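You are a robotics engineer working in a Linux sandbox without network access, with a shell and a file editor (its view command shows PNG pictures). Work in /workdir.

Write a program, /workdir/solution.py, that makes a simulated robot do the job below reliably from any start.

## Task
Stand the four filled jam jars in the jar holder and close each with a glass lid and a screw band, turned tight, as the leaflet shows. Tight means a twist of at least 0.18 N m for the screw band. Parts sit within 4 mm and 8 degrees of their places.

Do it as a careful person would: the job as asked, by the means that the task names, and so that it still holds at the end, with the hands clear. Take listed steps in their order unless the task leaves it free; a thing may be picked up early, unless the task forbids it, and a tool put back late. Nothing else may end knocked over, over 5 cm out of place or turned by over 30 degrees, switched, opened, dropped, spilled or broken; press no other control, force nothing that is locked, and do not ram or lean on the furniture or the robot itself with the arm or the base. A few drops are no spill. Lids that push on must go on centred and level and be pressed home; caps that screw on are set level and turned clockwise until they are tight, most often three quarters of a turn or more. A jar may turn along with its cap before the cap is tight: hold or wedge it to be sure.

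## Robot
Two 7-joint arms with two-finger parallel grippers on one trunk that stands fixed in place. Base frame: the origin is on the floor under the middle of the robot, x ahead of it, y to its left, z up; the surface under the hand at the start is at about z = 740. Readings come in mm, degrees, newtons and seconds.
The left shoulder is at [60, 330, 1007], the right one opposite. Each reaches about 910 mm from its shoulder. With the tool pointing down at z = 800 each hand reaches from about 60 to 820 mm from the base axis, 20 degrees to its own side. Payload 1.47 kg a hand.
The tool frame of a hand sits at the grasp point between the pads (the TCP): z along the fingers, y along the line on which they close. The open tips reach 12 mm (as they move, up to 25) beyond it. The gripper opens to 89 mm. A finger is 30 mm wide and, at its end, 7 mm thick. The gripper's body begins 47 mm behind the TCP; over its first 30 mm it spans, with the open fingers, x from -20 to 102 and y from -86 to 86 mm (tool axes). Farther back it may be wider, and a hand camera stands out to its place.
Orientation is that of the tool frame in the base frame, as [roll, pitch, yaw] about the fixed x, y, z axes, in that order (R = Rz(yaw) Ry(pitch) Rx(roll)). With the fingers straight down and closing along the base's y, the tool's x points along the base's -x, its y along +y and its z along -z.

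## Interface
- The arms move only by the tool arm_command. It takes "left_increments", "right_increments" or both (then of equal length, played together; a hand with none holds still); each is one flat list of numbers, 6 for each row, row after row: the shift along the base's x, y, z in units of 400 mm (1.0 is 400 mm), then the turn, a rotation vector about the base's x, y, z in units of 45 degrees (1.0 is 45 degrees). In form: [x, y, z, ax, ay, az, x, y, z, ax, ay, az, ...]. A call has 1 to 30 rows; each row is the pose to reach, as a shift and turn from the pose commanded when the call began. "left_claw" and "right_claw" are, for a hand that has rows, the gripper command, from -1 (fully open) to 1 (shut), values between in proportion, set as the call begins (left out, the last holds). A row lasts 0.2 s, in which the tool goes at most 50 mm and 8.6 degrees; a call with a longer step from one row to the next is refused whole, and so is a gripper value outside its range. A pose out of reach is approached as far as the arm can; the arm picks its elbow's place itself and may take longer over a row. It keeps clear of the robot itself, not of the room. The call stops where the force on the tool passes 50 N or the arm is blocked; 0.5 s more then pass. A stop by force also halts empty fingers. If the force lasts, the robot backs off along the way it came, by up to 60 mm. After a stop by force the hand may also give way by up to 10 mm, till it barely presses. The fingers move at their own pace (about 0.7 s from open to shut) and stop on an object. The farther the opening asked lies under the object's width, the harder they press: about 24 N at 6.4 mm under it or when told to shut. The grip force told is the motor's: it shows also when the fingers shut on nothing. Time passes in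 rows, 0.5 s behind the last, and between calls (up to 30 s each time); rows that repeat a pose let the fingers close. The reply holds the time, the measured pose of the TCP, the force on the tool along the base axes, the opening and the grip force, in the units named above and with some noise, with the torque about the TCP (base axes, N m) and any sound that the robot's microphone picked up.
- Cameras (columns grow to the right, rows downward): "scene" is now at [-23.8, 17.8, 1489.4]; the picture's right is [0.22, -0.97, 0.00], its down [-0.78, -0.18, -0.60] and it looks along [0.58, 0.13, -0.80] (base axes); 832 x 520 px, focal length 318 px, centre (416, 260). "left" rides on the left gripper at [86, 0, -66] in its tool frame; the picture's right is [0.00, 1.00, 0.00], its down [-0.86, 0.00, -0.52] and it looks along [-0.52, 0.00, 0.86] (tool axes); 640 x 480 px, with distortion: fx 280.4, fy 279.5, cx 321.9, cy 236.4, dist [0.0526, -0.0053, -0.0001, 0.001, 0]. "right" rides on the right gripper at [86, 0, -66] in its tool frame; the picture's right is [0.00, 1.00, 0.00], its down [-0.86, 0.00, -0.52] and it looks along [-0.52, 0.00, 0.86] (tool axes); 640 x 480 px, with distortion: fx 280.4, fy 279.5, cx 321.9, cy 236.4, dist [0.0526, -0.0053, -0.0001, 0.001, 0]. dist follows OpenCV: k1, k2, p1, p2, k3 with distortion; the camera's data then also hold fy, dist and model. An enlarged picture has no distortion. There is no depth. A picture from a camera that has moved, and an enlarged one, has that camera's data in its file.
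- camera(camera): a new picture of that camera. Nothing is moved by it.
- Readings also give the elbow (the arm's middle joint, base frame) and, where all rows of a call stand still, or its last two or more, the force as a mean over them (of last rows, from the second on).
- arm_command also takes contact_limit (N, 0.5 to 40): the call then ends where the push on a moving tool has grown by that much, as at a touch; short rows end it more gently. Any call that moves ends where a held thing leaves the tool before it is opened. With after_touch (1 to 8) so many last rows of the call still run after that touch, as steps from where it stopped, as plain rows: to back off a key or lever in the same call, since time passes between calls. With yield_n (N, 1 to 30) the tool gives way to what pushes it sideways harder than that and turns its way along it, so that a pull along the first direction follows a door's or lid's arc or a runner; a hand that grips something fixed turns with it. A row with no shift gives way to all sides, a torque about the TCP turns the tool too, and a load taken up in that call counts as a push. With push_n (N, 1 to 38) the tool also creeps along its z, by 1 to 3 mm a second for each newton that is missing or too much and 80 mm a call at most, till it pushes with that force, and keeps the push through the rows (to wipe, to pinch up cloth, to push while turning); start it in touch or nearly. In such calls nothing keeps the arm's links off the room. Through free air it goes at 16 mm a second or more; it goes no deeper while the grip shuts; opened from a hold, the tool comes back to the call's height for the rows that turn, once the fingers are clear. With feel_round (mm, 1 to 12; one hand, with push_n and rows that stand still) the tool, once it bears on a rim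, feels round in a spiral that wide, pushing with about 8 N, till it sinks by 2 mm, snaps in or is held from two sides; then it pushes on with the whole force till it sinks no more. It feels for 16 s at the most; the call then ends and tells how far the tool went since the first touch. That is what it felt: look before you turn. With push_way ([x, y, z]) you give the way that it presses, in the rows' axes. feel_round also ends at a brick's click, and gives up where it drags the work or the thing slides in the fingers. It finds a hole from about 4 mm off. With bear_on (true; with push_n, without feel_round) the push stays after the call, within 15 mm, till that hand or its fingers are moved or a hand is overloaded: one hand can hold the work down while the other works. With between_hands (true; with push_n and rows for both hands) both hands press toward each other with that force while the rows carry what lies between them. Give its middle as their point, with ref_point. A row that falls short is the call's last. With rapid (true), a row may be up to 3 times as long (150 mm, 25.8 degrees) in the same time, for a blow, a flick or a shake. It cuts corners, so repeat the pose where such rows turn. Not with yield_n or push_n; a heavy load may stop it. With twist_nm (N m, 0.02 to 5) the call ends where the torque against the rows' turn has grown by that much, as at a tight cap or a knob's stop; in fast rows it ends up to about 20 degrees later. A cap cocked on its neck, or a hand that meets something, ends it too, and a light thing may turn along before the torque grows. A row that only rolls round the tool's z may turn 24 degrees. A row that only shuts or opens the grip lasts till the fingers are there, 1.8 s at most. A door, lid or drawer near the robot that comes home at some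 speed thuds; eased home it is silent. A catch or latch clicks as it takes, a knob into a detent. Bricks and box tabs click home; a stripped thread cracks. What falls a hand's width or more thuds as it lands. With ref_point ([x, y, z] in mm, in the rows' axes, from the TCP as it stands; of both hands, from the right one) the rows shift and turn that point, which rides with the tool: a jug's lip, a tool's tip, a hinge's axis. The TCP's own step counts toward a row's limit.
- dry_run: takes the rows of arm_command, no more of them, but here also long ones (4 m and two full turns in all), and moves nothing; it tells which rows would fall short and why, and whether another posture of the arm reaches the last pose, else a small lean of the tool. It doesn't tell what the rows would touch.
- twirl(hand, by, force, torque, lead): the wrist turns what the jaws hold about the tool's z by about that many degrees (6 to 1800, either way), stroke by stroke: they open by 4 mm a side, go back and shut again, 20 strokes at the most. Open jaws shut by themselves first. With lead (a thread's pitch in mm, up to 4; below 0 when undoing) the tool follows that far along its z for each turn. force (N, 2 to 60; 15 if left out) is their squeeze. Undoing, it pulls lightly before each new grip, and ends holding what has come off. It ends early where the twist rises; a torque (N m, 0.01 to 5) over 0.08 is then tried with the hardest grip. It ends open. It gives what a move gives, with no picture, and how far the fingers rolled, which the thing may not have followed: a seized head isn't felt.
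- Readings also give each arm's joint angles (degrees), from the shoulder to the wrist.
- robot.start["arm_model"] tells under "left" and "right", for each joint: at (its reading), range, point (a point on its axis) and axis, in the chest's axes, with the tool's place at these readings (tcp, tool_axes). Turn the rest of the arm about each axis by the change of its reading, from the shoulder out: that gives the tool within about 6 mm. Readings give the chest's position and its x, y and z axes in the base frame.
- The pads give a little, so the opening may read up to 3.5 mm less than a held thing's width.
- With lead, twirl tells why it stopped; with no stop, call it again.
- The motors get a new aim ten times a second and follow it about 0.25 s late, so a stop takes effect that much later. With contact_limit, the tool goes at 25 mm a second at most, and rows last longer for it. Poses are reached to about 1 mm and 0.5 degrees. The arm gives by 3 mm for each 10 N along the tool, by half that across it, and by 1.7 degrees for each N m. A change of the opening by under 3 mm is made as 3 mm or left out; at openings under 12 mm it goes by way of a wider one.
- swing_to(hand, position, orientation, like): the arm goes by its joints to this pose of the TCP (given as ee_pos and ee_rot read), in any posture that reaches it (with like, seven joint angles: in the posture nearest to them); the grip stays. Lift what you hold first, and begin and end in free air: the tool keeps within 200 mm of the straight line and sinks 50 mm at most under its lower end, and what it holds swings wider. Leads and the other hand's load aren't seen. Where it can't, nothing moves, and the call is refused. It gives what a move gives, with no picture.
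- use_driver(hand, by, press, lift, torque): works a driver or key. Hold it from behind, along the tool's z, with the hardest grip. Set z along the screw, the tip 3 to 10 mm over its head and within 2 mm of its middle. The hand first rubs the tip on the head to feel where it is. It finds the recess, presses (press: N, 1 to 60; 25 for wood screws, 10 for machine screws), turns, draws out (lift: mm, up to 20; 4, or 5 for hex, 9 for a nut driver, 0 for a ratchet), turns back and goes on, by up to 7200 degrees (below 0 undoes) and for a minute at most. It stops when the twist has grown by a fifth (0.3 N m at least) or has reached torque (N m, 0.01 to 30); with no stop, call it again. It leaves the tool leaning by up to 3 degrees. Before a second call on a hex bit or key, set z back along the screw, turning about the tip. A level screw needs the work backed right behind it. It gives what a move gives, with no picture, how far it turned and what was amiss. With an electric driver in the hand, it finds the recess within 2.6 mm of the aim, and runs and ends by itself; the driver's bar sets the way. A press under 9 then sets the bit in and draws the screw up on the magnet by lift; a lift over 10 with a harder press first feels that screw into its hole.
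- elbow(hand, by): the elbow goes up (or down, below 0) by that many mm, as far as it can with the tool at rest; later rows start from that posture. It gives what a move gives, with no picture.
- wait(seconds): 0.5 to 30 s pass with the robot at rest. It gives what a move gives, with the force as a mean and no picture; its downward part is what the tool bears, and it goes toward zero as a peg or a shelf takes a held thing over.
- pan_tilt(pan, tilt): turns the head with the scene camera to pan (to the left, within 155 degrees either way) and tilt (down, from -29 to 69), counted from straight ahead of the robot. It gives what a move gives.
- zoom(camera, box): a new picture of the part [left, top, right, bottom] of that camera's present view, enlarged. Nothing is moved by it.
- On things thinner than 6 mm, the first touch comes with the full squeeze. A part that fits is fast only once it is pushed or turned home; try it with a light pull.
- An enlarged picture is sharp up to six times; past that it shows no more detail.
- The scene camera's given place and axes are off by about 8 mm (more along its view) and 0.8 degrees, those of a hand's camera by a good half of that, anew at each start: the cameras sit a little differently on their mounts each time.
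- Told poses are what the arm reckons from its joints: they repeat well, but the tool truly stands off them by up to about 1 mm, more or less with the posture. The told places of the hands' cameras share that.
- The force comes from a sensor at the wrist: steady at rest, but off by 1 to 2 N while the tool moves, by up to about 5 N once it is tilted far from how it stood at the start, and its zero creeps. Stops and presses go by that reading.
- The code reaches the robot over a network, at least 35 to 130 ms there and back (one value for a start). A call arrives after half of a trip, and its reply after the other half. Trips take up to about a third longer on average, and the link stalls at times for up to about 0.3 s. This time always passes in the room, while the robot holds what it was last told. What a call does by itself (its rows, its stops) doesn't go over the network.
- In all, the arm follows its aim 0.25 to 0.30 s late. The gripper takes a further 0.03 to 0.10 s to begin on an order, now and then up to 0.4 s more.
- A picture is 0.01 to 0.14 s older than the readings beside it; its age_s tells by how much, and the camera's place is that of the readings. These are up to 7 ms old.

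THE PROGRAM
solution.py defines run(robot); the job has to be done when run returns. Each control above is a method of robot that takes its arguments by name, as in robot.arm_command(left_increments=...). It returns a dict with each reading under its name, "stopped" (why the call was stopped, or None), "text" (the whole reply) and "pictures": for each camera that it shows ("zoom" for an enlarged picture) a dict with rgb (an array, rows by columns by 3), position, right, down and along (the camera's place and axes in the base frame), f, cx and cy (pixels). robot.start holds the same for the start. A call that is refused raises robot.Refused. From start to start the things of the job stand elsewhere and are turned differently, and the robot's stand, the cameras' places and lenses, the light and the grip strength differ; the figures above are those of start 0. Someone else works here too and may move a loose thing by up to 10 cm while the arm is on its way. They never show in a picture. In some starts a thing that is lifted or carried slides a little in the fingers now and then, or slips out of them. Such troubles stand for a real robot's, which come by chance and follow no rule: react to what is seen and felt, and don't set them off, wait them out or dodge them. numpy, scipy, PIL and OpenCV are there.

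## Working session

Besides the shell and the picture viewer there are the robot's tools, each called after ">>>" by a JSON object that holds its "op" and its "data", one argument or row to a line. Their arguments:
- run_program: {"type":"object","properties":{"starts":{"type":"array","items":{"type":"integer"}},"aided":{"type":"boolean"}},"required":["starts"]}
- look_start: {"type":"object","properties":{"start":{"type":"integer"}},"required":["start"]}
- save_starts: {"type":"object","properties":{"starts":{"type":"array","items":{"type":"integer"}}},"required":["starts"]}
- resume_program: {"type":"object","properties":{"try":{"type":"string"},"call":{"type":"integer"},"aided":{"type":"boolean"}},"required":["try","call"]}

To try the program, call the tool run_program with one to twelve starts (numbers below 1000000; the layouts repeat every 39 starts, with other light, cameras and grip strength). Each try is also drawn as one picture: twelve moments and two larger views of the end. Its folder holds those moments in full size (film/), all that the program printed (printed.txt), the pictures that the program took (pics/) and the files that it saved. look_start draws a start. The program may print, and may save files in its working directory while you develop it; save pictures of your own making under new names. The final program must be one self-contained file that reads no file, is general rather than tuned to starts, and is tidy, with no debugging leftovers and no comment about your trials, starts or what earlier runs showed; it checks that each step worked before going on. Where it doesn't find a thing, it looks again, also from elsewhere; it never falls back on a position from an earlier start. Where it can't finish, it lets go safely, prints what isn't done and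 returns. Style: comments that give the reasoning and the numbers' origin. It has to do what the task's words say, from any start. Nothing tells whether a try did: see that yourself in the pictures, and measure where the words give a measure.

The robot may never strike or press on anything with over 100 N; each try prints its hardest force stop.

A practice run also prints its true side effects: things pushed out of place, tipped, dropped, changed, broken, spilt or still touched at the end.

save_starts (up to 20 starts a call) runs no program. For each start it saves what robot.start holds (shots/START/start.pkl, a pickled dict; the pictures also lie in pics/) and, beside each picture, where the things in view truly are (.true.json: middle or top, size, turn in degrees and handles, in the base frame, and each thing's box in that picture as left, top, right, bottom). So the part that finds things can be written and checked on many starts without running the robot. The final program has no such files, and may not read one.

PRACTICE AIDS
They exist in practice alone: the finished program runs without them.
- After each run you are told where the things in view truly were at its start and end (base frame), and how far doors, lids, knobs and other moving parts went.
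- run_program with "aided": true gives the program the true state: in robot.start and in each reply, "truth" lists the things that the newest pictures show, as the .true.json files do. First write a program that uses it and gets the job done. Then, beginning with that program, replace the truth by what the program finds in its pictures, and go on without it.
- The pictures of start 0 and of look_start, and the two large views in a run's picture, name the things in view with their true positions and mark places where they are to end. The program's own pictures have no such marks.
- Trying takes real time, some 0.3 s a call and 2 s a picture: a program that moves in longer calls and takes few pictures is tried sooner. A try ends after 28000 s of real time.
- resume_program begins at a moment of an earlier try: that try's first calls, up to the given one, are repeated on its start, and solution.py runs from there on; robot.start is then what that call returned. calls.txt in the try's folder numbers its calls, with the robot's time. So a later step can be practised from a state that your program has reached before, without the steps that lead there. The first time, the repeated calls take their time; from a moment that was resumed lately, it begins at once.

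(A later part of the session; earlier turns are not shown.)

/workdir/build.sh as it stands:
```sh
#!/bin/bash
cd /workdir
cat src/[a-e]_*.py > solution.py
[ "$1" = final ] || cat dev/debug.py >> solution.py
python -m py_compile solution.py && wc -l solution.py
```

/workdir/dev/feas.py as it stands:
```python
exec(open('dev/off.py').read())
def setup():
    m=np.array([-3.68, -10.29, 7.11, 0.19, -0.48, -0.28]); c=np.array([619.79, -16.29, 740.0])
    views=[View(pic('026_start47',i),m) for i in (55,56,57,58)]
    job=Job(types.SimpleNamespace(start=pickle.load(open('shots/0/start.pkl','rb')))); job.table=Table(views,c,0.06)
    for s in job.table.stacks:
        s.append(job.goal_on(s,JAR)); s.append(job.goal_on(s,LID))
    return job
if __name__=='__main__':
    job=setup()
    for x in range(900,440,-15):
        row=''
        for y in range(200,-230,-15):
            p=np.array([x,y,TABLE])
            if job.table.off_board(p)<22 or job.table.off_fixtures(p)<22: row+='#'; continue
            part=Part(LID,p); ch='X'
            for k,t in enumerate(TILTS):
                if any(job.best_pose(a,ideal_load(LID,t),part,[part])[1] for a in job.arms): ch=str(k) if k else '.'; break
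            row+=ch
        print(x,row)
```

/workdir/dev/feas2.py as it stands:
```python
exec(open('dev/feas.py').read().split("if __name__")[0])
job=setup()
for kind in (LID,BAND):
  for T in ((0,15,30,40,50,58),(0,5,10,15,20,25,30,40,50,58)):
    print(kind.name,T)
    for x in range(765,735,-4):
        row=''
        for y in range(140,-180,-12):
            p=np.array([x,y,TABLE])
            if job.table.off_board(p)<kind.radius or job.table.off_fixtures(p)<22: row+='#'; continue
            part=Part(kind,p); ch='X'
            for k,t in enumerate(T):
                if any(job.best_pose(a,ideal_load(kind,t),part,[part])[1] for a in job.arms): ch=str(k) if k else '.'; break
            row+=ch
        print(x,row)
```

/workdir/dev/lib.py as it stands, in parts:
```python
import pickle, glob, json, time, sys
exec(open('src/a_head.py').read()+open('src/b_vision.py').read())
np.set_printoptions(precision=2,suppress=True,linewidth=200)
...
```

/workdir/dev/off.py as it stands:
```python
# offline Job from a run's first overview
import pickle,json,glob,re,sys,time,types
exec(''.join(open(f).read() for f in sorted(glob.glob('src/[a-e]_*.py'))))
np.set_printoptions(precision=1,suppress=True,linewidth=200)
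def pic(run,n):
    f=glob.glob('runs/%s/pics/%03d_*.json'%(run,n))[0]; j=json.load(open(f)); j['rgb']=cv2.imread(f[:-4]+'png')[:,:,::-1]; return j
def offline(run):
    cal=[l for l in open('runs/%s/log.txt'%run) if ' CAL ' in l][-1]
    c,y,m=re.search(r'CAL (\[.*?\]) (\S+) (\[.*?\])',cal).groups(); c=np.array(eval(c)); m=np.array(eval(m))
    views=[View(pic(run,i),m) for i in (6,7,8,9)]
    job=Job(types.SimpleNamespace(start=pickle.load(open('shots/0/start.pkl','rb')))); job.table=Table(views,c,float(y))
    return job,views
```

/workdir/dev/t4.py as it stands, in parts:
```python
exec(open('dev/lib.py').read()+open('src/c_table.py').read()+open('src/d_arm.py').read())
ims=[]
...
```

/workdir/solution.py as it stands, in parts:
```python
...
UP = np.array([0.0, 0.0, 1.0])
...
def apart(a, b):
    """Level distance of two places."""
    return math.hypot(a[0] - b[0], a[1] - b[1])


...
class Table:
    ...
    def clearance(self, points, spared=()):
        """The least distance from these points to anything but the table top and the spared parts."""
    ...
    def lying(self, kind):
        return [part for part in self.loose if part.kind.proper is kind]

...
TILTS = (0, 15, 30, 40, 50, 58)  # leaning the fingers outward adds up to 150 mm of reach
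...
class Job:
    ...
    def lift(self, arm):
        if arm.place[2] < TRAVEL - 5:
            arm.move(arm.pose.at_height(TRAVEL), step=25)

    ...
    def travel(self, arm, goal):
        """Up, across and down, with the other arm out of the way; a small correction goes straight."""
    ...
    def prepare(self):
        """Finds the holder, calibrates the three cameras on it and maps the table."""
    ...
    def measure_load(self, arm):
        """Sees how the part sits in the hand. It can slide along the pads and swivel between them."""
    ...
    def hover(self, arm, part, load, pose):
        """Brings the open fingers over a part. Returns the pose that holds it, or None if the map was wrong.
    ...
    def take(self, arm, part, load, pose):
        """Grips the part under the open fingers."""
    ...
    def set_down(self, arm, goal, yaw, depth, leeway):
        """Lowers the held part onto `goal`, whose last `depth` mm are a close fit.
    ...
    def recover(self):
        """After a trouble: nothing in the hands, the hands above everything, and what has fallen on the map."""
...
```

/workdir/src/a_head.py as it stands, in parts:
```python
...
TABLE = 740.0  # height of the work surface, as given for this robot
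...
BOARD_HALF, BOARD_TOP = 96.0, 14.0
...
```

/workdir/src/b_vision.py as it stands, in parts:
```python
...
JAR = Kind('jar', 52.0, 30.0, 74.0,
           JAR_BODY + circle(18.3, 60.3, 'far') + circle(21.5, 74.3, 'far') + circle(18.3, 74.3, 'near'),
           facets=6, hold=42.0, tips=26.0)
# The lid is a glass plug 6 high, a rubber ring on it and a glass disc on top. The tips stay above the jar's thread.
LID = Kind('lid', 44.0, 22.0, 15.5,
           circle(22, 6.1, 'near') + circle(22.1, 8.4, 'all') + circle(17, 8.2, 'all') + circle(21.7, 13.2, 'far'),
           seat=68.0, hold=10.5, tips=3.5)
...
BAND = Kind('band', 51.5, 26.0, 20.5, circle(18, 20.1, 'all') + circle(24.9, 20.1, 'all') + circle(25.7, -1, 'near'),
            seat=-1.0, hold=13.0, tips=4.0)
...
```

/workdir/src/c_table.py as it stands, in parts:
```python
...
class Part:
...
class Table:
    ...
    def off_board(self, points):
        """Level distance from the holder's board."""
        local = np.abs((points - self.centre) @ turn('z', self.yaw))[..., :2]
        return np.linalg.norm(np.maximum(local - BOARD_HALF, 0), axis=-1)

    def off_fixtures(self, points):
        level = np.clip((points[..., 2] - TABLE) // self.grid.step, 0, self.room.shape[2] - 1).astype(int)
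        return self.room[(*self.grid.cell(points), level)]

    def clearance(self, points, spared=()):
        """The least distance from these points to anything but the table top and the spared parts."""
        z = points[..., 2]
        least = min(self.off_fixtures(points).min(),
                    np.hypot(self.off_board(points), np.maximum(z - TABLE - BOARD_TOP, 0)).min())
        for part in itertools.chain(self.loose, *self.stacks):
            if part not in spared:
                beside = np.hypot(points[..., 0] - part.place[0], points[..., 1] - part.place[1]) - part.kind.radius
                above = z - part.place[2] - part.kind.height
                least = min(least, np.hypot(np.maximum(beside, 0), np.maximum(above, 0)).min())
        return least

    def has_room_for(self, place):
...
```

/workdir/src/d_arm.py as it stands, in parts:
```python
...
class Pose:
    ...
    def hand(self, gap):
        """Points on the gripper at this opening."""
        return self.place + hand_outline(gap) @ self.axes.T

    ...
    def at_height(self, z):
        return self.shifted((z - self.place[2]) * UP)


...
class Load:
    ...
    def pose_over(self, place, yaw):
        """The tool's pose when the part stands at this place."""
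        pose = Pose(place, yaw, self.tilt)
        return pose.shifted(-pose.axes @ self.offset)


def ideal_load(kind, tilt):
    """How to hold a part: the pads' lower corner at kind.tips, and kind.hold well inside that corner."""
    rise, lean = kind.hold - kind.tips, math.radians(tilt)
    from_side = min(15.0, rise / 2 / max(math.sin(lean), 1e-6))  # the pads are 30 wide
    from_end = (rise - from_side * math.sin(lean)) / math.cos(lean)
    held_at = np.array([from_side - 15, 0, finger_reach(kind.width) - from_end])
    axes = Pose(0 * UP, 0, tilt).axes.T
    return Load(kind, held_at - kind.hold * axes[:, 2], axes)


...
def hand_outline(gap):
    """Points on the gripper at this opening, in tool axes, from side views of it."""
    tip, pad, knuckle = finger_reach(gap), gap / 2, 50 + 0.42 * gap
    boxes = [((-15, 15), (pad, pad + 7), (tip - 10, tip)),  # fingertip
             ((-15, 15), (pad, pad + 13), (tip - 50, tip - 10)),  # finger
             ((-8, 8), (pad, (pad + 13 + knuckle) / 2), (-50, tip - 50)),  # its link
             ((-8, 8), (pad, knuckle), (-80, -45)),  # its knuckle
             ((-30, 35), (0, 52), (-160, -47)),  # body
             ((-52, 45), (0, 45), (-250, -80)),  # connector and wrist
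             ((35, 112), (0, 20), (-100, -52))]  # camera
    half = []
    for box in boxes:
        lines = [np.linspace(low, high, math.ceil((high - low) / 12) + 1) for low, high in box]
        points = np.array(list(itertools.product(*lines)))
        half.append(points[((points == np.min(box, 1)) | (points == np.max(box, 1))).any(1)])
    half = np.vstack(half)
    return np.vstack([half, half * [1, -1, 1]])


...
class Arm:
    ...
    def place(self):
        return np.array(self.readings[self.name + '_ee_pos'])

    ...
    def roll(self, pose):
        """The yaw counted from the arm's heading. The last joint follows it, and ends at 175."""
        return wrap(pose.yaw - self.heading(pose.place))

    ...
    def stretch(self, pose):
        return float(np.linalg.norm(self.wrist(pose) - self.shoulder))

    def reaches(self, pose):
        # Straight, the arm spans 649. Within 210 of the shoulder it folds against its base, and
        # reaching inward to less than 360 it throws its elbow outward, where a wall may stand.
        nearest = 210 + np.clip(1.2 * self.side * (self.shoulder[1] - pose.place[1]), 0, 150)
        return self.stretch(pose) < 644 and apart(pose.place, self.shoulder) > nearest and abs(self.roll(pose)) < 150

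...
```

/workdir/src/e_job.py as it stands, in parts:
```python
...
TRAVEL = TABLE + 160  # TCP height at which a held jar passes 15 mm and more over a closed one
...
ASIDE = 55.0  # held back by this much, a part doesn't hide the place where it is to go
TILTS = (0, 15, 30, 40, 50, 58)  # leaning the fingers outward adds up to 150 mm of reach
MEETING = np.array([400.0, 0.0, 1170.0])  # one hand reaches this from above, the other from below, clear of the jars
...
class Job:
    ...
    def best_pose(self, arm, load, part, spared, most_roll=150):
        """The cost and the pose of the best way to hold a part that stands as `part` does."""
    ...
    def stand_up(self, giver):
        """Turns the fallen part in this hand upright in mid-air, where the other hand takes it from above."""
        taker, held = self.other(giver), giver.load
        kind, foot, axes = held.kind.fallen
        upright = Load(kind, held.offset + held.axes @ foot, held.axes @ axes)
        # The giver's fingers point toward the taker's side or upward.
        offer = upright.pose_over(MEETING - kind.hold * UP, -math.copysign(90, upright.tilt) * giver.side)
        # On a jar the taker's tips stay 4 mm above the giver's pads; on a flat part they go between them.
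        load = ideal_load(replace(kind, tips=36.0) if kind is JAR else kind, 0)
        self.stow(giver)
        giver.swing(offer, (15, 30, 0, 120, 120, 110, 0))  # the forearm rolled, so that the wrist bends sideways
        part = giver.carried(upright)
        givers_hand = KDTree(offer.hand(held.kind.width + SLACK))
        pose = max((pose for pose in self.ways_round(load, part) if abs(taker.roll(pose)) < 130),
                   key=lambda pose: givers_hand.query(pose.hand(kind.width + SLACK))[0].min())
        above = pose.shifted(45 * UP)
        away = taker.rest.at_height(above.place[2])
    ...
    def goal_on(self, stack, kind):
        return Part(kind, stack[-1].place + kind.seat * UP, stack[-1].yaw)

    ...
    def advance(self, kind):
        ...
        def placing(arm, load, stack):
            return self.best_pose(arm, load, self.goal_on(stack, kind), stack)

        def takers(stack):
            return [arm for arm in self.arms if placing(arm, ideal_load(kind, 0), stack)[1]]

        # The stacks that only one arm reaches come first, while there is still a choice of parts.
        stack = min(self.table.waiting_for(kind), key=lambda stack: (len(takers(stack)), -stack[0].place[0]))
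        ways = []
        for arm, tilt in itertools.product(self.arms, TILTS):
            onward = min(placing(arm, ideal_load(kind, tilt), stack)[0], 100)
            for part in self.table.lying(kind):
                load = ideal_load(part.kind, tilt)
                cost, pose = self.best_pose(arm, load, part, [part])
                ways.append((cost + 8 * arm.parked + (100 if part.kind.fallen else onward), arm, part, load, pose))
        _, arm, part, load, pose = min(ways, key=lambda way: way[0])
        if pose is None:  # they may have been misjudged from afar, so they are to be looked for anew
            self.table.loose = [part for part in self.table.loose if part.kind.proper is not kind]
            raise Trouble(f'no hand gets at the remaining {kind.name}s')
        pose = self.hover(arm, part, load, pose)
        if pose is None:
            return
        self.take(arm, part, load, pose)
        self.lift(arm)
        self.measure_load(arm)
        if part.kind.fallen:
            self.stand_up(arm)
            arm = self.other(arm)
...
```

View /workdir/out/g.png

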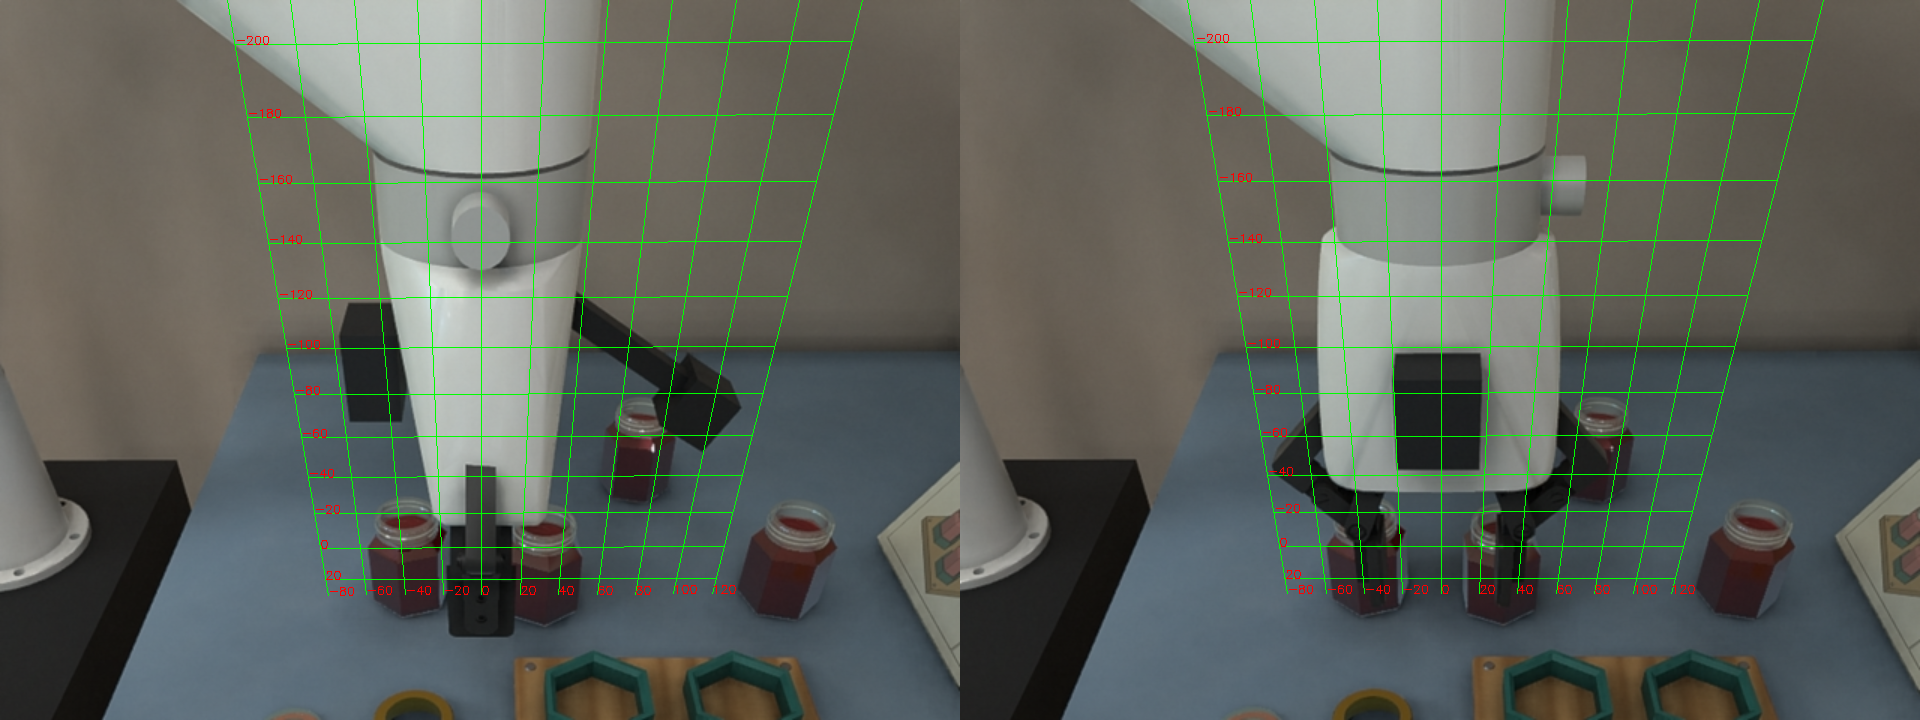

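```bash
cd /workdir && python - <<'E'
p='src/d_arm.py'; s=open(p).read()
s=s.replace("""             ((-30, 35), (0, 52), (-160, -47)),  # body
             ((-52, 45), (0, 45), (-250, -80)),  # connector and wrist
""","""             ((-26, 26), (0, 52), (-85, -47)),  # the body's narrow end
             ((-40, 40), (0, 52), (-250, -85)),  # body and wrist
             ((-56, -30), (0, 17), (-115, -76)),  # connector
""")
open(p,'w').write(s)
E
sed -i 's/for kind in (LID,BAND)/for kind in (LID,JAR)/; s/(0,5,10,15,20,25,30,40,50,58)/(0,8,15,22,30,40,50,58)/' dev/feas2.py; time python dev/feas2.py
```

```text
lid (0, 15, 30, 40, 50, 58)
765 11111111111XXX1111111111111
761 1111111141XX11X1X1411111111
757 11111111XXXXX1XXXXX11111111
753 111111XXXXXXXXXXXXXXX111111
749 111111XXXXXXXXXXXXXXX111111
745 111111XXXXXXXXXXXXXXX11111.
741 1111XXXXXXXXXXXXXXXXXXX11..
737 .111X#################X....
lid (0, 8, 15, 22, 30, 40, 50, 58)
765 11112222222XX32222221111111
761 1111122262XX22X2X2611111111
757 11111122XXXXX2XXXX111111111
753 1111111XXXXXXXXXX1111111111
749 11111111XXXXXXXXXXX11111111
745 111111X1XXXXXXXXXXX1X11111.
741 111111XXXXXXXXXXXXXXX1111..
737 .1111#################1....
jar (0, 15, 30, 40, 50, 58)
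765 1111111111XXX21111111111111
761 11111111111XX21111111111111
757 11111111111XX11111111111111
753 111111111111111111111111111
749 111111111111111111111111111
745 11111#################1111.
741 1111###################11..
737 .111###################....
jar (0, 8, 15, 22, 30, 40, 50, 58)
765 111122222233332222222111111
761 111122222223332222221111111
757 111112222223322222211111111
753 111111222222222222111111111
749 111111122222222221111111111
745 11111#################1111.
741 1111###################11..
737 .111###################....
real	0m15.734s
user	0m15.745s
sys	0m0.180s
```

```bash
cd /workdir && cat > dev/feas3.py <<'E'
exec(open('dev/feas.py').read().split("if __name__")[0])
job=setup()
T=job.table
def room(pts,part):
    z=pts[:,2]; least=1e9
    for q in itertools.chain(*T.stacks):
        b=np.hypot(pts[:,0]-q.place[0],pts[:,1]-q.place[1])-q.kind.radius; a=z-q.place[2]-q.kind.height
        d=np.where((b<0)&(a<0),np.maximum(a,b),np.hypot(np.maximum(b,0),np.maximum(a,0)))
        if d.min()<least: least=d.min(); who=(q.kind.name,d.argmin())
    return least,who
for x in (739,745,751,757):
  for y in (-60,-15,0,30,60):
    part=Part(LID,np.array([x,y,TABLE])); best=(-99,)
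    for a in job.arms:
      for t in range(0,60,2):
        load=ideal_load(LID,t)
        for yaw in range(-120,121,5):
            pose=load.pose_over(part.place,yaw)
            if a.reaches(pose) and a.reaches(pose.at_height(TRAVEL)):
                h=pose.hand(56); r,who=room(h,part); r2=min(T.off_fixtures(h).min(),np.hypot(T.off_board(h), np.maximum(h[:,2] - TABLE - BOARD_TOP, 0)).min())
                if min(r,r2)>best[0]: best=(round(min(r,r2),1),round(r2,1),a.name,t,yaw,round(a.roll(pose)),who[0],hand_outline(56)[who[1]],round(a.stretch(pose)),round(a.stretch(pose.at_height(TRAVEL))))
    print(x,y,best)
E
time python dev/feas3.py
```

```text
739 -60 (np.float64(0.8), np.float64(4.2), 'right', 6, -5, -27, 'lid', array([-56.,   0., -76.]), 630, 644)
739 -15 (np.float64(3.5), np.float64(7.2), 'right', 10, 0, -25, 'jar', array([-26. , -41.6, -66. ]), 632, 644)
739 0 (np.float64(-2.5), np.float64(3.6), 'right', 12, 5, -21, 'lid', array([-47.3, -17. , -76. ]), 629, 640)
739 30 (np.float64(-1.1), np.float64(1.4), 'left', 8, -10, 14, 'lid', array([-56.,   0., -76.]), 631, 644)
739 60 (np.float64(1.5), np.float64(1.5), 'left', 6, -10, 12, 'jar', array([-26. ,  41.6, -56.5]), 628, 641)
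745 -60 (np.float64(-0.0), np.float64(0.0), 'right', 8, 35, 14, 'jar', array([-26. , -41.6, -56.5]), 625, 638)
745 -15 (np.float64(4.4), np.float64(12.9), 'right', 12, 0, -25, 'jar', array([-56., -17., -76.]), 629, 641)
745 0 (np.float64(0.9), np.float64(6.2), 'right', 12, 10, -16, 'jar', array([-26. , -41.6, -66. ]), 633, 644)
745 30 (np.float64(-0.0), np.float64(0.0), 'left', 44, -95, -72, 'socket', array([ 5. , 41. , 11.7]), 638, 639)
745 60 (np.float64(4.9), np.float64(6.7), 'left', 8, -10, 12, 'lid', array([-56.,  17., -76.]), 625, 638)
751 -60 (np.float64(1.6), np.float64(1.6), 'right', 8, 30, 9, 'lid', array([-56., -17., -76.]), 630, 643)
751 -15 (np.float64(2.2), np.float64(15.7), 'right', 14, 5, -20, 'jar', array([-56.,  17., -76.]), 625, 636)
751 0 (np.float64(2.2), np.float64(12.4), 'right', 14, 10, -16, 'jar', array([-56., -17., -76.]), 630, 641)
751 30 (np.float64(1.0), np.float64(1.3), 'left', 12, -30, -7, 'jar', array([-26. ,  41.6, -66. ]), 624, 635)
751 60 (np.float64(7.5), np.float64(9.4), 'left', 8, -15, 6, 'jar', array([-26.,  52., -66.]), 630, 643)
757 -60 (np.float64(5.9), np.float64(6.9), 'right', 10, 30, 9, 'lid', array([-56., -17., -76.]), 627, 639)
757 -15 (np.float64(2.5), np.float64(25.1), 'right', 14, 0, -24, 'jar', array([-56., -17., -76.]), 633, 643)
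757 0 (np.float64(2.6), np.float64(16.7), 'right', 16, 15, -10, 'jar', array([-56.,  17., -76.]), 628, 637)
757 30 (np.float64(4.4), np.float64(6.7), 'left', 12, -30, -7, 'jar', array([-56.,  17., -76.]), 630, 641)
757 60 (np.float64(8.7), np.float64(15.2), 'left', 10, -15, 6, 'lid', array([-40.,  52., -85.]), 627, 639)
real	0m17.838s
user	0m17.844s
sys	0m0.196s
```

```bash
cd /workdir && cat > dev/feas2.py <<'E'
exec(open('dev/feas.py').read().split("if __name__")[0])
job=setup()
for kind,T,n in ((LID,(0,8,12,16,22,30,40,50,58),24),(LID,(0,10,15,20,30,40,50,58),24),(BAND,(0,10,15,20,30,40,50,58),24)):
    print(kind.name,T)
    for x in range(769,735,-4):
        row=''
        for y in range(140,-180,-12):
            p=np.array([x,y,TABLE])
            if job.table.off_board(p)<kind.radius or job.table.off_fixtures(p)<22: row+='#'; continue
            part=Part(kind,p); ch='X'
            for k,K in enumerate((kind,replace(kind,tips=kind.hold-3))):
                if any(job.best_pose(a,ideal_load(K,t),part,[part])[1] for t in T for a in job.arms): ch='.s'[k]; break
            row+=ch
        print(x,row)
E
time python dev/feas2.py
```

```text
lid (0, 8, 12, 16, 22, 30, 40, 50, 58)
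769 ...........................
765 ...........X...............
761 ..........s................
757 ........s.s.sssss..........
753 ........ssXssssss..........
749 ........XsXss.ssXss........
745 ......s.XsXsX.Xssss.s......
741 ......sssXXXX.XXsssss......
737 .....#################.....
lid (0, 10, 15, 20, 30, 40, 50, 58)
769 ...........................
765 ...........s...............
761 ..........ss..s.s..........
757 ........ssssX.sss..........
753 ........ssssssXss.s........
749 ........ssXssssssss.s......
745 ......ssXsXsXsXsXsXss......
741 ......XsXXXXXsXXXXXsX......
737 .....#################.....
band (0, 10, 15, 20, 30, 40, 50, 58)
769 ..........s................
765 ...........s...............
761 ........s.s...s.s..........
757 ........sssssssss..........
753 ........sssssssss.s........
749 ........ssXXsssssss.s......
745 ......sssXXsXsXssssss......
741 .....#################.....
737 ....###################....
real	0m25.351s
user	0m25.342s
sys	0m0.204s
```

```bash
cd /workdir && python - <<'E'
p='src/c_table.py'; s=open(p).read()
old=s[s.index("        for part in itertools.chain(self.loose, *self.stacks):"):s.index("        return least\n")]
new='''        for part in itertools.chain(self.loose, *self.stacks):
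            if part not in spared:
                level, kind = np.hypot(points[..., 0] - part.place[0], points[..., 1] - part.place[1]), part.kind
                for radius, top in JAR_BULK if kind is JAR else [(kind.radius, kind.height)]:
                    gaps = np.hypot(np.maximum(level - radius, 0), np.maximum(z - part.place[2] - top, 0))
                    least = min(least, gaps.min())
'''
s=s.replace(old,new)
open(p,'w').write(s)
p='src/b_vision.py'; s=open(p).read()
s=s.replace("""           facets=6, hold=42.0, tips=26.0)
""","""           facets=6, hold=42.0, tips=26.0)
JAR_BULK = ((30.0, 56.0), (23.0, 74.0))  # radius and top of the body and of the threaded neck
""")
open(p,'w').write(s)
E
time python dev/feas2.py
```

```text
lid (0, 8, 12, 16, 22, 30, 40, 50, 58)
769 ...........................
765 ...........................
761 ...........................
757 ..........s.....s..........
753 ........s.s.....s..........
749 ........sss.s.s.sss........
745 ........sssss.sssss........
741 ......sssXXXX.Xssssss......
737 .....#################.....
lid (0, 10, 15, 20, 30, 40, 50, 58)
769 ...........................
765 ...........................
761 ...........s...............
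757 ........s.ss....s..........
753 ........s.s.....s..........
749 ........sss.s.s.sss........
745 ......s.ssXss.sssss.s......
741 ......ssXXXXs.ssXXXss......
737 .....#################.....
band (0, 10, 15, 20, 30, 40, 50, 58)
769 ...........................
765 ...........................
761 ...........................
757 ........s.s.....s..........
753 ..........s.....s..........
749 ........ssX.s.s.sss........
745 ......s.ssXss.sssss.s......
741 .....#################.....
737 ....###################....
real	0m19.998s
user	0m19.979s
sys	0m0.216s
```

```bash
cd /workdir && python - <<'E'
p='src/d_arm.py'; s=open(p).read()
s=s.replace('''def ideal_load(kind, tilt):
    """How to hold a part: the pads' lower corner at kind.tips, and kind.hold well inside that corner."""
    rise, lean = kind.hold - kind.tips, math.radians(tilt)
''','''def ideal_load(kind, tilt, tips=None):
    """How to hold a part: the pads' lower corner at the height `tips`, and kind.hold well inside that corner."""
    rise, lean = kind.hold - (tips or kind.tips), math.radians(tilt)
''')
open(p,'w').write(s)
p='src/e_job.py'; s=open(p).read()
s=s.replace("TILTS = (0, 15, 30, 40, 50, 58)","TILTS = (0, 8, 12, 16, 22, 30, 40, 50, 58)")
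s=s.replace("load = ideal_load(replace(kind, tips=36.0) if kind is JAR else kind, 0)","load = ideal_load(kind, 0, 36.0 if kind is JAR else None)")
s=s.replace('''                load = ideal_load(part.kind, tilt)
                cost, pose = self.best_pose(arm, load, part, [part])
                ways.append((cost + 8 * arm.parked + (100 if part.kind.fallen else onward), arm, part, load, pose))
''','''                # Close behind the jars there may be room only for a shallow grip, which is less sure.
                for tips, risk in ((part.kind.tips, 0), (part.kind.hold - 3, 50)):
                    load = ideal_load(part.kind, tilt, tips)
                    cost, pose = self.best_pose(arm, load, part, [part])
                    cost += risk + 8 * arm.parked + (100 if part.kind.fallen else onward)
                    ways.append((cost, arm, part, load, pose))
''')
open(p,'w').write(s)
E
./build.sh; grep -n "^\[2[0-9][0-9]\]" runs/026_start47/log.txt | head -0; sed -n '240,250p;276,292p' runs/026_start47/calls.txt
```

```text
1265 solution.py
240 337.4 s zoom
241 338.7 s arm_command
242 340.1 s arm_command
243 341.9 s arm_command
244 343.7 s arm_command
245 346.6 s arm_command
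246 347.9 s swing_to
247 349.0 s pan_tilt
248 349.1 s camera
249 349.1 s zoom
250 349.2 s zoom
276 377.6 s camera
277 377.7 s zoom
278 379.1 s arm_command
279 382.1 s arm_command
280 383.8 s swing_to
281 384.8 s pan_tilt
282 384.9 s camera
283 385.0 s zoom
284 385.1 s zoom
285 385.1 s zoom
286 385.2 s zoom
287 386.9 s pan_tilt
288 387.0 s camera
289 387.0 s zoom
290 387.1 s zoom
291 387.2 s zoom
292 387.2 s zoom
```

```bash
cd /workdir && cat > dev/x4.py <<'E'

_plain = Job.work
def _move_to(self, kind, place):
    table=self.table
    ways=[]
    for arm,tilt in itertools.product(self.arms,TILTS):
        load=ideal_load(kind,tilt)
        for part in table.lying(kind):
            if getattr(part,'staged',0): continue
            c,p=self.best_pose(arm,load,part,[part]); c2,p2=self.best_pose(arm,load,Part(kind,place),[part])
            ways.append((c+c2+apart(part.place,place)/20,arm,part,load,p,p2))
    c,arm,part,load,p,p2=min(ways,key=lambda w:w[0])
    if c>1e6: print('cannot stage',kind.name,place); return
    p=self.hover(arm,part,load,p)
    if p is None: return
    self.take(arm,part,load,p); self.lift(arm); self.measure_load(arm)
    self.travel(arm,arm.load.pose_over(place+30*UP,p2.yaw))
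    self.set_down(arm,place,p2.yaw,0,15)
    q=Part(kind,place); q.staged=1; table.loose.append(q)
def _work(self):
    self.prepare()
    c=self.table.centre
    rng=np.random.default_rng(int(abs(self.robot.start['left_ee_pos'][0])*10))
    for y in (-70,0,70):
        kind=(LID,BAND)[rng.integers(2)]
        place=c+[96+kind.radius+rng.uniform(3,12),y+rng.uniform(-12,12),0]
        if self.table.clearance(place+[kind.radius,0,0])>20 and all(apart(place,p.place)>60 for p in self.table.loose):
            print('stage',kind.name,place); 
            try: _move_to(self,kind,place)
            except Trouble as e: print(e); self.recover()
    _plain(self)
Job.work=_work
E
./build.sh; cat dev/x4.py >> solution.py
```

```text
1265 solution.py
```

>>> {"op": "run_program", "data": {
  "starts": [18,8,11],
  "aided": true
}}

```text
start 18: the program ran to its end; ended at 580 s after 407 calls; force stops 0; side effects: none; picture: runs/028_start18/film.png
truly, at the start (base frame, mm): filled jam jar middle [374.0, 249.0, 777.0], turned 85.0 degrees; glass jar lid middle [560.0, 143.0, 748.0], turned 85.0 degrees; filled jam jar middle [492.0, 321.0, 777.0], turned 45.0 degrees; glass jar lid middle [446.0, -15.0, 748.0], turned 102.0 degrees; filled jam jar middle [752.0, 88.0, 777.0], turned -5.0 degrees; glass jar lid middle [743.0, -154.0, 748.0], turned 47.0 degrees; filled jam jar middle [654.0, 186.0, 777.0], turned 23.0 degrees; glass jar lid middle [658.0, -263.0, 748.0], turned 174.0 degrees; screw band middle [531.0, -153.0, 750.0], turned -34.0 degrees; screw band middle [612.0, -165.0, 750.0], turned -10.0 degrees; screw band middle [542.0, -289.0, 750.0], turned -157.0 degrees; screw band middle [848.0, -262.0, 750.0], turned -140.0 degrees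; sound rhubarb stick middle [587.0, -392.0, 757.0], turned 3.0 degrees; blemished rhubarb stick middle [587.0, -446.0, 757.0], turned -2.0 degrees; sound rhubarb stick middle [713.0, -392.0, 757.0], turned 0.0 degrees
truly, at the end (base frame, mm): filled jam jar middle [665.0, -61.0, 791.0], turned -30.0 degrees; glass jar lid middle [575.0, 30.0, 830.0], turned 70.0 degrees; filled jam jar middle [666.0, 30.0, 791.0], turned 30.0 degrees; glass jar lid middle [666.0, 30.0, 830.0], turned 118.0 degrees; filled jam jar middle [575.0, 31.0, 791.0], turned -30.0 degrees; glass jar lid middle [740.0, -7.0, 748.0], turned -43.0 degrees; filled jam jar middle [574.0, -62.0, 791.0], turned 30.0 degrees; glass jar lid middle [665.0, -61.0, 830.0], turned -171.0 degrees; screw band middle [666.0, 30.0, 827.0], turned -105.0 degrees; screw band middle [752.0, -84.0, 750.0], turned -145.0 degrees; screw band middle [665.0, -61.0, 827.0], turned 138.0 degrees; screw band middle [575.0, 31.0, 827.0], turned 148.0 degrees; sound rhubarb stick middle [587.0, -392.0, 757.0], turned 3.0 degrees; blemished rhubarb stick middle [587.0, -446.0, 757.0], turned -2.0 degrees; sound rhubarb stick middle [587.0, -500.0, 757.0], turned 3.0 degrees; sound rhubarb stick middle [587.0, -554.0, 757.0], turned -3.0 degrees
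stage band [752.4 -83.9 740. ]
stage lid [741.7  -7.9 740. ]
Trouble: no hand gets at the remaining lids.
Trouble: no hand gets at the remaining lids.
Trouble: no hand gets at the remaining lids.
Trouble: no hand gets at the remaining lids.
Trouble: no hand gets at the remaining lids.
Trouble: no hand gets at the remaining lids.
Trouble: no hand gets at the remaining lids.
Not done: only 3 of 4 lids in place, 3 of 4 bands in place, 3 of 4 bands tight.

start 8: the program ran to its end; ended at 652 s after 415 calls; force stops 0; side effects: none; picture: runs/028_start8/film.png
truly, at the start (base frame, mm): filled jam jar middle [616.0, 230.0, 777.0], turned -78.0 degrees; glass jar lid middle [912.0, -244.0, 748.0], turned -115.0 degrees; filled jam jar middle [457.0, 141.0, 777.0], turned -81.0 degrees; glass jar lid middle [608.0, -197.0, 748.0], turned -147.0 degrees; filled jam jar middle [708.0, 176.0, 777.0], turned -98.0 degrees; glass jar lid middle [473.0, -124.0, 748.0], turned -13.0 degrees; filled jam jar middle [749.0, 333.0, 777.0], turned 22.0 degrees; glass jar lid middle [785.0, 5.0, 748.0], turned 151.0 degrees; screw band middle [436.0, -39.0, 750.0], turned -133.0 degrees; screw band middle [598.0, -278.0, 750.0], turned 62.0 degrees; screw band middle [487.0, -290.0, 750.0], turned 108.0 degrees; screw band middle [769.0, -176.0, 750.0], turned -70.0 degrees; sound rhubarb stick middle [587.0, -392.0, 757.0], turned 3.0 degrees; blemished rhubarb stick middle [587.0, -446.0, 757.0], turned -2.0 degrees; sound rhubarb stick middle [587.0, -500.0, 757.0], turned 4.0 degrees; sound rhubarb stick middle [713.0, -392.0, 757.0], turned 0.0 degrees
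truly, at the end (base frame, mm): filled jam jar middle [666.0, 31.0, 791.0], turned -149.0 degrees; glass jar lid middle [573.0, -61.0, 830.0], turned -99.0 degrees; filled jam jar middle [666.0, -61.0, 791.0], turned -32.0 degrees; glass jar lid middle [573.0, 30.0, 830.0], turned 166.0 degrees; filled jam jar middle [574.0, -61.0, 791.0], turned 149.0 degrees; glass jar lid middle [666.0, -60.0, 830.0], turned -14.0 degrees; filled jam jar middle [573.0, 31.0, 791.0], turned 29.0 degrees; glass jar lid middle [665.0, 31.0, 830.0], turned 150.0 degrees; screw band middle [574.0, -61.0, 827.0], turned 124.0 degrees; screw band middle [666.0, -61.0, 827.0], turned -31.0 degrees; screw band middle [666.0, 31.0, 827.0], turned 25.0 degrees; screw band middle [573.0, 31.0, 827.0], turned -177.0 degrees; sound rhubarb stick middle [587.0, -392.0, 757.0], turned 3.0 degrees; blemished rhubarb stick middle [587.0, -446.0, 757.0], turned -2.0 degrees; sound rhubarb stick middle [587.0, -500.0, 757.0], turned 4.0 degrees; sound rhubarb stick middle [587.0, -554.0, 757.0], turned -3.0 degrees
stage lid [748.6 -81.3 740. ]
stage band [751.4  59.9 740. ]
All four jars are closed tight.

start 11: the program ran to its end; ended at 654 s after 411 calls; force stops 0; side effects: none; picture: runs/028_start11/film.png
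truly, at the start (base frame, mm): filled jam jar middle [433.0, 129.0, 777.0], turned -29.0 degrees; glass jar lid middle [631.0, -95.0, 748.0], turned -179.0 degrees; filled jam jar middle [553.0, 316.0, 777.0], turned 94.0 degrees; glass jar lid middle [881.0, -241.0, 748.0], turned 32.0 degrees; filled jam jar middle [639.0, 190.0, 777.0], turned -78.0 degrees; glass jar lid middle [757.0, -134.0, 748.0], turned 13.0 degrees; filled jam jar middle [655.0, 393.0, 777.0], turned -46.0 degrees; glass jar lid middle [773.0, 33.0, 748.0], turned 122.0 degrees; screw band middle [380.0, -154.0, 750.0], turned -129.0 degrees; screw band middle [482.0, -109.0, 750.0], turned 104.0 degrees; screw band middle [665.0, -197.0, 750.0], turned 136.0 degrees; screw band middle [769.0, -227.0, 750.0], turned -3.0 degrees; sound rhubarb stick middle [587.0, -342.0, 757.0], turned 3.0 degrees
truly, at the end (base frame, mm): filled jam jar middle [666.0, -11.0, 791.0], turned -28.0 degrees; glass jar lid middle [666.0, 80.0, 830.0], turned -167.0 degrees; filled jam jar middle [573.0, 81.0, 791.0], turned 30.0 degrees; glass jar lid middle [573.0, -11.0, 830.0], turned 61.0 degrees; filled jam jar middle [573.0, -11.0, 791.0], turned -90.0 degrees; glass jar lid middle [573.0, 80.0, 830.0], turned 28.0 degrees; filled jam jar middle [666.0, 81.0, 791.0], turned -152.0 degrees; glass jar lid middle [666.0, -12.0, 830.0], turned 124.0 degrees; screw band middle [666.0, 81.0, 827.0], turned 155.0 degrees; screw band middle [573.0, 81.0, 827.0], turned 71.0 degrees; screw band middle [666.0, -11.0, 827.0], turned 71.0 degrees; screw band middle [573.0, -11.0, 827.0], turned -86.0 degrees; sound rhubarb stick middle [587.0, -342.0, 757.0], turned 3.0 degrees; blemished rhubarb stick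 middle [587.0, -396.0, 757.0], turned -2.0 degrees; sound rhubarb stick middle [587.0, -450.0, 757.0], turned 4.0 degrees; sound rhubarb stick middle [587.0, -504.0, 757.0], turned -3.0 degrees
stage lid [749.4 -41.6 740. ]
stage band [749.5 109.8 740. ]
All four jars are closed tight.
```

```bash
cd /workdir && cat > dev/feas2.py <<'E'
exec(open('dev/feas.py').read().split("if __name__")[0])
for kind,n in ((LID,2),(BAND,4)):
    job=setup()
    for s in job.table.stacks:
        s.append(job.goal_on(s,BAND)); del s[n:]
    print(kind.name,n)
    for x in range(763,735,-4):
        row=''
        for y in range(140,-180,-12):
            p=np.array([x,y,TABLE])
            if job.table.off_board(p)<kind.radius or job.table.off_fixtures(p)<22: row+='#'; continue
            part=Part(kind,p); ch='X'
            for k,K in enumerate((kind,replace(kind,tips=kind.hold-3))):
                if any(job.best_pose(a,ideal_load(K,t),part,[part])[1] for t in TILTS for a in job.arms): ch='.s'[k]; break
            row+=ch
        print(x,row)
E
time python dev/feas2.py; for r in 18 8 11; do grep -A8 -E "HOVER.*\[7(4|5)[0-9]\.0" runs/028_start$r/log.txt | grep -E "HOVER|measure<" | cut -c1-170; done
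```

```text
lid 2
763 ...........................
759 ...........................
755 ...........................
751 ...........................
747 ............s..............
743 ...........................
739 ...........................
band 4
763 .........ssXX.ss...........
759 ..........sXsss............
755 ........s.Xssssss..........
751 ........ssXssssssX.........
747 ........XXXXX.XXXXs........
743 ......s.XXXXX.XXXXXss......
739 .....##################....
[47] HOVER right ('lid', [742.0, -153.0, 740.0], 0)  ('pose', 90, 16.0)
[53] FIT#35 measure<hover lid share 0.78 at [ 744.2 -153.9  740. ] moved [ 2.5 -0.6 -0. ] [0. 0. 0.] 0.2s ('err', [1.2, 0.1, -0.3], 'tilt', 0)
[148] HOVER left ('jar', [751.0, 88.0, 740.0], -6)  ('pose', -6, 12.0)
[152] FIT#54 measure<hover jar share 0.81 at [751.8  88.1 740.1] moved [0.5 0.5 0.1] [0.  0.  2.2] 0.4s ('err', [-0.2, 0.1, 0.1], 'tilt', 0)
[119] HOVER left ('jar', [749.0, 332.0, 740.0], 22)  ('pose', 322, 0.0)
[124] FIT#49 measure<hover jar share 0.76 at [748.6 331.7 739.7] moved [-0.8  0.2 -0.3] [ 0.   0.  -0.5] 0.3s ('err', [-0.4, -1.3, -0.3], 'tilt', 0)
[219] HOVER right ('lid', [749.0, -81.0, 740.0], 0)  ('pose', 15, 8.0)
[226] FIT#75 measure<hover lid share 0.80 at [748.7 -80.6 741.1] moved [0.1 0.8 1.1] [0. 0. 0.] 0.1s ('err', [0.7, 0.4, 0.8], 'tilt', 0)
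[342] HOVER left ('band', [751.0, 60.0, 740.0], 0)  ('pose', 345, 8.0)
[29] HOVER right ('lid', [755.0, -136.0, 740.0], 0)  ('pose', 15, 12.0)
[35] FIT#33 measure<hover lid share 0.78 at [ 757.1 -132.8  740.4] moved [1.9 2.8 0.4] [0. 0. 0.] 0.1s ('err', [0.1, 1.2, 0.1], 'tilt', 0)
[238] HOVER right ('lid', [749.0, -42.0, 740.0], 0)  ('pose', 15, 12.0)
[243] FIT#82 measure<hover lid share 0.80 at [748.8 -40.3 740.5] moved [-0.6  1.3  0.5] [0. 0. 0.] 0.1s ('err', [-0.2, 0.7, 0.2], 'tilt', 0)
[339] HOVER left ('band', [749.0, 110.0, 740.0], 0)  ('pose', 345, 8.0)
[346] FIT#110 measure<hover band share 0.87 at [750.1 108.2 740.6] moved [ 0.7 -1.7  0.6] [0. 0. 0.] 0.1s ('err', [0.1, -1.8, 0.8], 'tilt', 0)
real	0m14.279s
user	0m14.108s
sys	0m0.364s
```

```bash
cd /workdir && python - <<'E'
p='src/e_job.py'; s=open(p).read()
old=s[s.index("        ways = []\n        for arm, tilt in itertools.product"):s.index("        _, arm, part, load, pose = min(ways")]
new='''        ways = []
        for arm, tilt in itertools.product(self.arms, TILTS):
            onward = min(placing(arm, ideal_load(kind, tilt), stack)[0], 100)
            for part in self.table.lying(kind):
                # What lies close behind the holder goes first, since the room there shrinks as the stacks grow.
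                urgency = 200 * (self.table.off_board(part.place - [60, 0, 0]) == 0)
                for tips, risk in ((part.kind.tips, 0), (part.kind.hold - 3, 50)):  # a shallow grip needs less room
                    load = ideal_load(part.kind, tilt, tips)
                    cost, pose = self.best_pose(arm, load, part, [part])
                    cost += risk - urgency + 8 * arm.parked + (100 if part.kind.fallen else onward)
                    ways.append((cost, arm, part, load, pose))
'''
s=s.replace(old,new)
open(p,'w').write(s)
E
./build.sh
```

```text
1266 solution.py
```

>>> {"op": "resume_program", "data": {
  "try": "runs/021_start14",
  "call": 242,
  "aided": true
}}

```text
start 14: the program ran to its end; ended at 958 s after 530 calls; force stops 0; side effects: none; picture: runs/029_start14/film.png
truly, at the start (base frame, mm): filled jam jar middle [479.0, 291.0, 777.0], turned 6.0 degrees; glass jar lid middle [401.0, -120.0, 748.0], turned -155.0 degrees; filled jam jar middle [728.0, 392.0, 777.0], turned -73.0 degrees; glass jar lid middle [593.0, -131.0, 748.0], turned -101.0 degrees; filled jam jar middle [709.0, -52.0, 777.0], turned -44.0 degrees; glass jar lid middle [680.0, 206.0, 748.0], turned 175.0 degrees; filled jam jar middle [590.0, 272.0, 777.0], turned 78.0 degrees; glass jar lid middle [756.0, -222.0, 748.0], turned 177.0 degrees; screw band middle [395.0, 55.0, 750.0], turned 110.0 degrees; screw band middle [678.0, -137.0, 750.0], turned 1.0 degrees; screw band middle [516.0, -194.0, 750.0], turned 82.0 degrees; screw band middle [677.0, -237.0, 750.0], turned -60.0 degrees; sound rhubarb stick middle [537.0, -342.0, 757.0], turned 3.0 degrees; sound rhubarb stick middle [663.0, -342.0, 757.0], turned 0.0 degrees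; blemished rhubarb stick middle [537.0, -396.0, 757.0], turned -2.0 degrees; sound rhubarb stick middle [663.0, -396.0, 757.0], turned 3.0 degrees
truly, at the end (base frame, mm): filled jam jar middle [429.0, -150.0, 777.0], turned -53.0 degrees; glass jar lid middle [616.0, 82.0, 830.0], turned -130.0 degrees; filled jam jar middle [728.0, 392.0, 777.0], turned -73.0 degrees; glass jar lid middle [618.0, -9.0, 762.0], turned -100.0 degrees; filled jam jar middle [616.0, 81.0, 791.0], turned 30.0 degrees; glass jar lid middle [773.0, 311.0, 748.0], turned 103.0 degrees; filled jam jar middle [590.0, 272.0, 777.0], turned 78.0 degrees; glass jar lid middle [698.0, -203.0, 748.0], turned -164.0 degrees; screw band middle [616.0, 81.0, 827.0], turned 18.0 degrees; screw band middle [703.0, -143.0, 750.0], turned 10.0 degrees; screw band middle [564.0, -151.0, 750.0], turned 155.0 degrees; screw band middle [644.0, -252.0, 750.0], turned -63.0 degrees; sound rhubarb stick middle [537.0, -342.0, 757.0], turned 3.0 degrees; blemished rhubarb stick middle [537.0, -396.0, 757.0], turned -2.0 degrees; sound rhubarb stick middle [537.0, -450.0, 757.0], turned 4.0 degrees; sound rhubarb stick middle [537.0, -504.0, 757.0], turned -3.0 degrees
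Trouble: the left arm fell short.
Trouble: the jar does not go home.
Trouble: the jar does not go home.
Trouble: the jar does not go home.
Trouble: the jar does not go home.
Trouble: the jar does not go home.
Trouble: the jar does not go home.
Not done: only 1 of 4 jars in place, 1 of 4 lids in place, 1 of 4 bands in place, 1 of 4 bands tight.
```

>>> {"op": "resume_program", "data": {
  "try": "runs/021_start6",
  "call": 185,
  "aided": true
}}

```text
start 6: the program ran to its end; ended at 855 s after 420 calls; force stops 0; side effects: none; picture: runs/030_start6/film.png
truly, at the start (base frame, mm): filled jam jar middle [725.0, 110.0, 777.0], turned -133.0 degrees; glass jar lid middle [415.0, 16.0, 748.0], turned 23.0 degrees; filled jam jar middle [479.0, 243.0, 777.0], turned -89.0 degrees; glass jar lid middle [596.0, -134.0, 748.0], turned -173.0 degrees; filled jam jar middle [590.0, 228.0, 777.0], turned 178.0 degrees; glass jar lid middle [354.0, -77.0, 748.0], turned -167.0 degrees; filled jam jar middle [288.0, 255.0, 777.0], turned -22.0 degrees; glass jar lid middle [730.0, -51.0, 748.0], turned 169.0 degrees; screw band middle [436.0, -114.0, 750.0], turned -15.0 degrees; screw band middle [777.0, -314.0, 750.0], turned 151.0 degrees; screw band middle [505.0, -229.0, 750.0], turned -89.0 degrees; screw band middle [618.0, -244.0, 750.0], turned -86.0 degrees; sound rhubarb stick middle [537.0, -342.0, 757.0], turned 3.0 degrees; blemished rhubarb stick middle [537.0, -396.0, 757.0], turned -2.0 degrees; sound rhubarb stick middle [537.0, -450.0, 757.0], turned 4.0 degrees; sound rhubarb stick middle [663.0, -342.0, 757.0], turned 0.0 degrees
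truly, at the end (base frame, mm): filled jam jar middle [616.0, 82.0, 791.0], turned -149.0 degrees; glass jar lid middle [616.0, 82.0, 830.0], turned 39.0 degrees; filled jam jar middle [616.0, -11.0, 791.0], turned 150.0 degrees; glass jar lid middle [371.0, -300.0, 748.0], turned 50.0 degrees; filled jam jar middle [524.0, 81.0, 791.0], turned 150.0 degrees; glass jar lid middle [445.0, 26.0, 748.0], turned -119.0 degrees; filled jam jar middle [524.0, -10.0, 791.0], turned -90.0 degrees; glass jar lid middle [617.0, -11.0, 830.0], turned 173.0 degrees; screw band middle [485.0, -96.0, 750.0], turned 175.0 degrees; screw band middle [777.0, -314.0, 750.0], turned 151.0 degrees; screw band middle [616.0, 82.0, 827.0], turned -160.0 degrees; screw band middle [616.0, -11.0, 827.0], turned -145.0 degrees; sound rhubarb stick middle [537.0, -342.0, 757.0], turned 3.0 degrees; blemished rhubarb stick middle [537.0, -396.0, 757.0], turned -2.0 degrees; sound rhubarb stick middle [537.0, -450.0, 757.0], turned 4.0 degrees; sound rhubarb stick middle [537.0, -504.0, 757.0], turned -3.0 degrees
Trouble: the right arm was stopped in row 5 (right hand): the held thing left the tool; the commanded pose is now the measured one.
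Trouble: the right arm was stopped (right hand): the held thing left the tool; the commanded pose is now the measured one.
Trouble: it found no way there; nothing moved.
Trouble: it found no way there; nothing moved.
Trouble: it found no way there; nothing moved.
Trouble: it found no way there; nothing moved.
Trouble: it found no way there; nothing moved.
Trouble: it found no way there; nothing moved.
Trouble: it found no way there; nothing moved.
Not done: only 2 of 4 lids in place, 2 of 4 bands in place, 2 of 4 bands tight.
```

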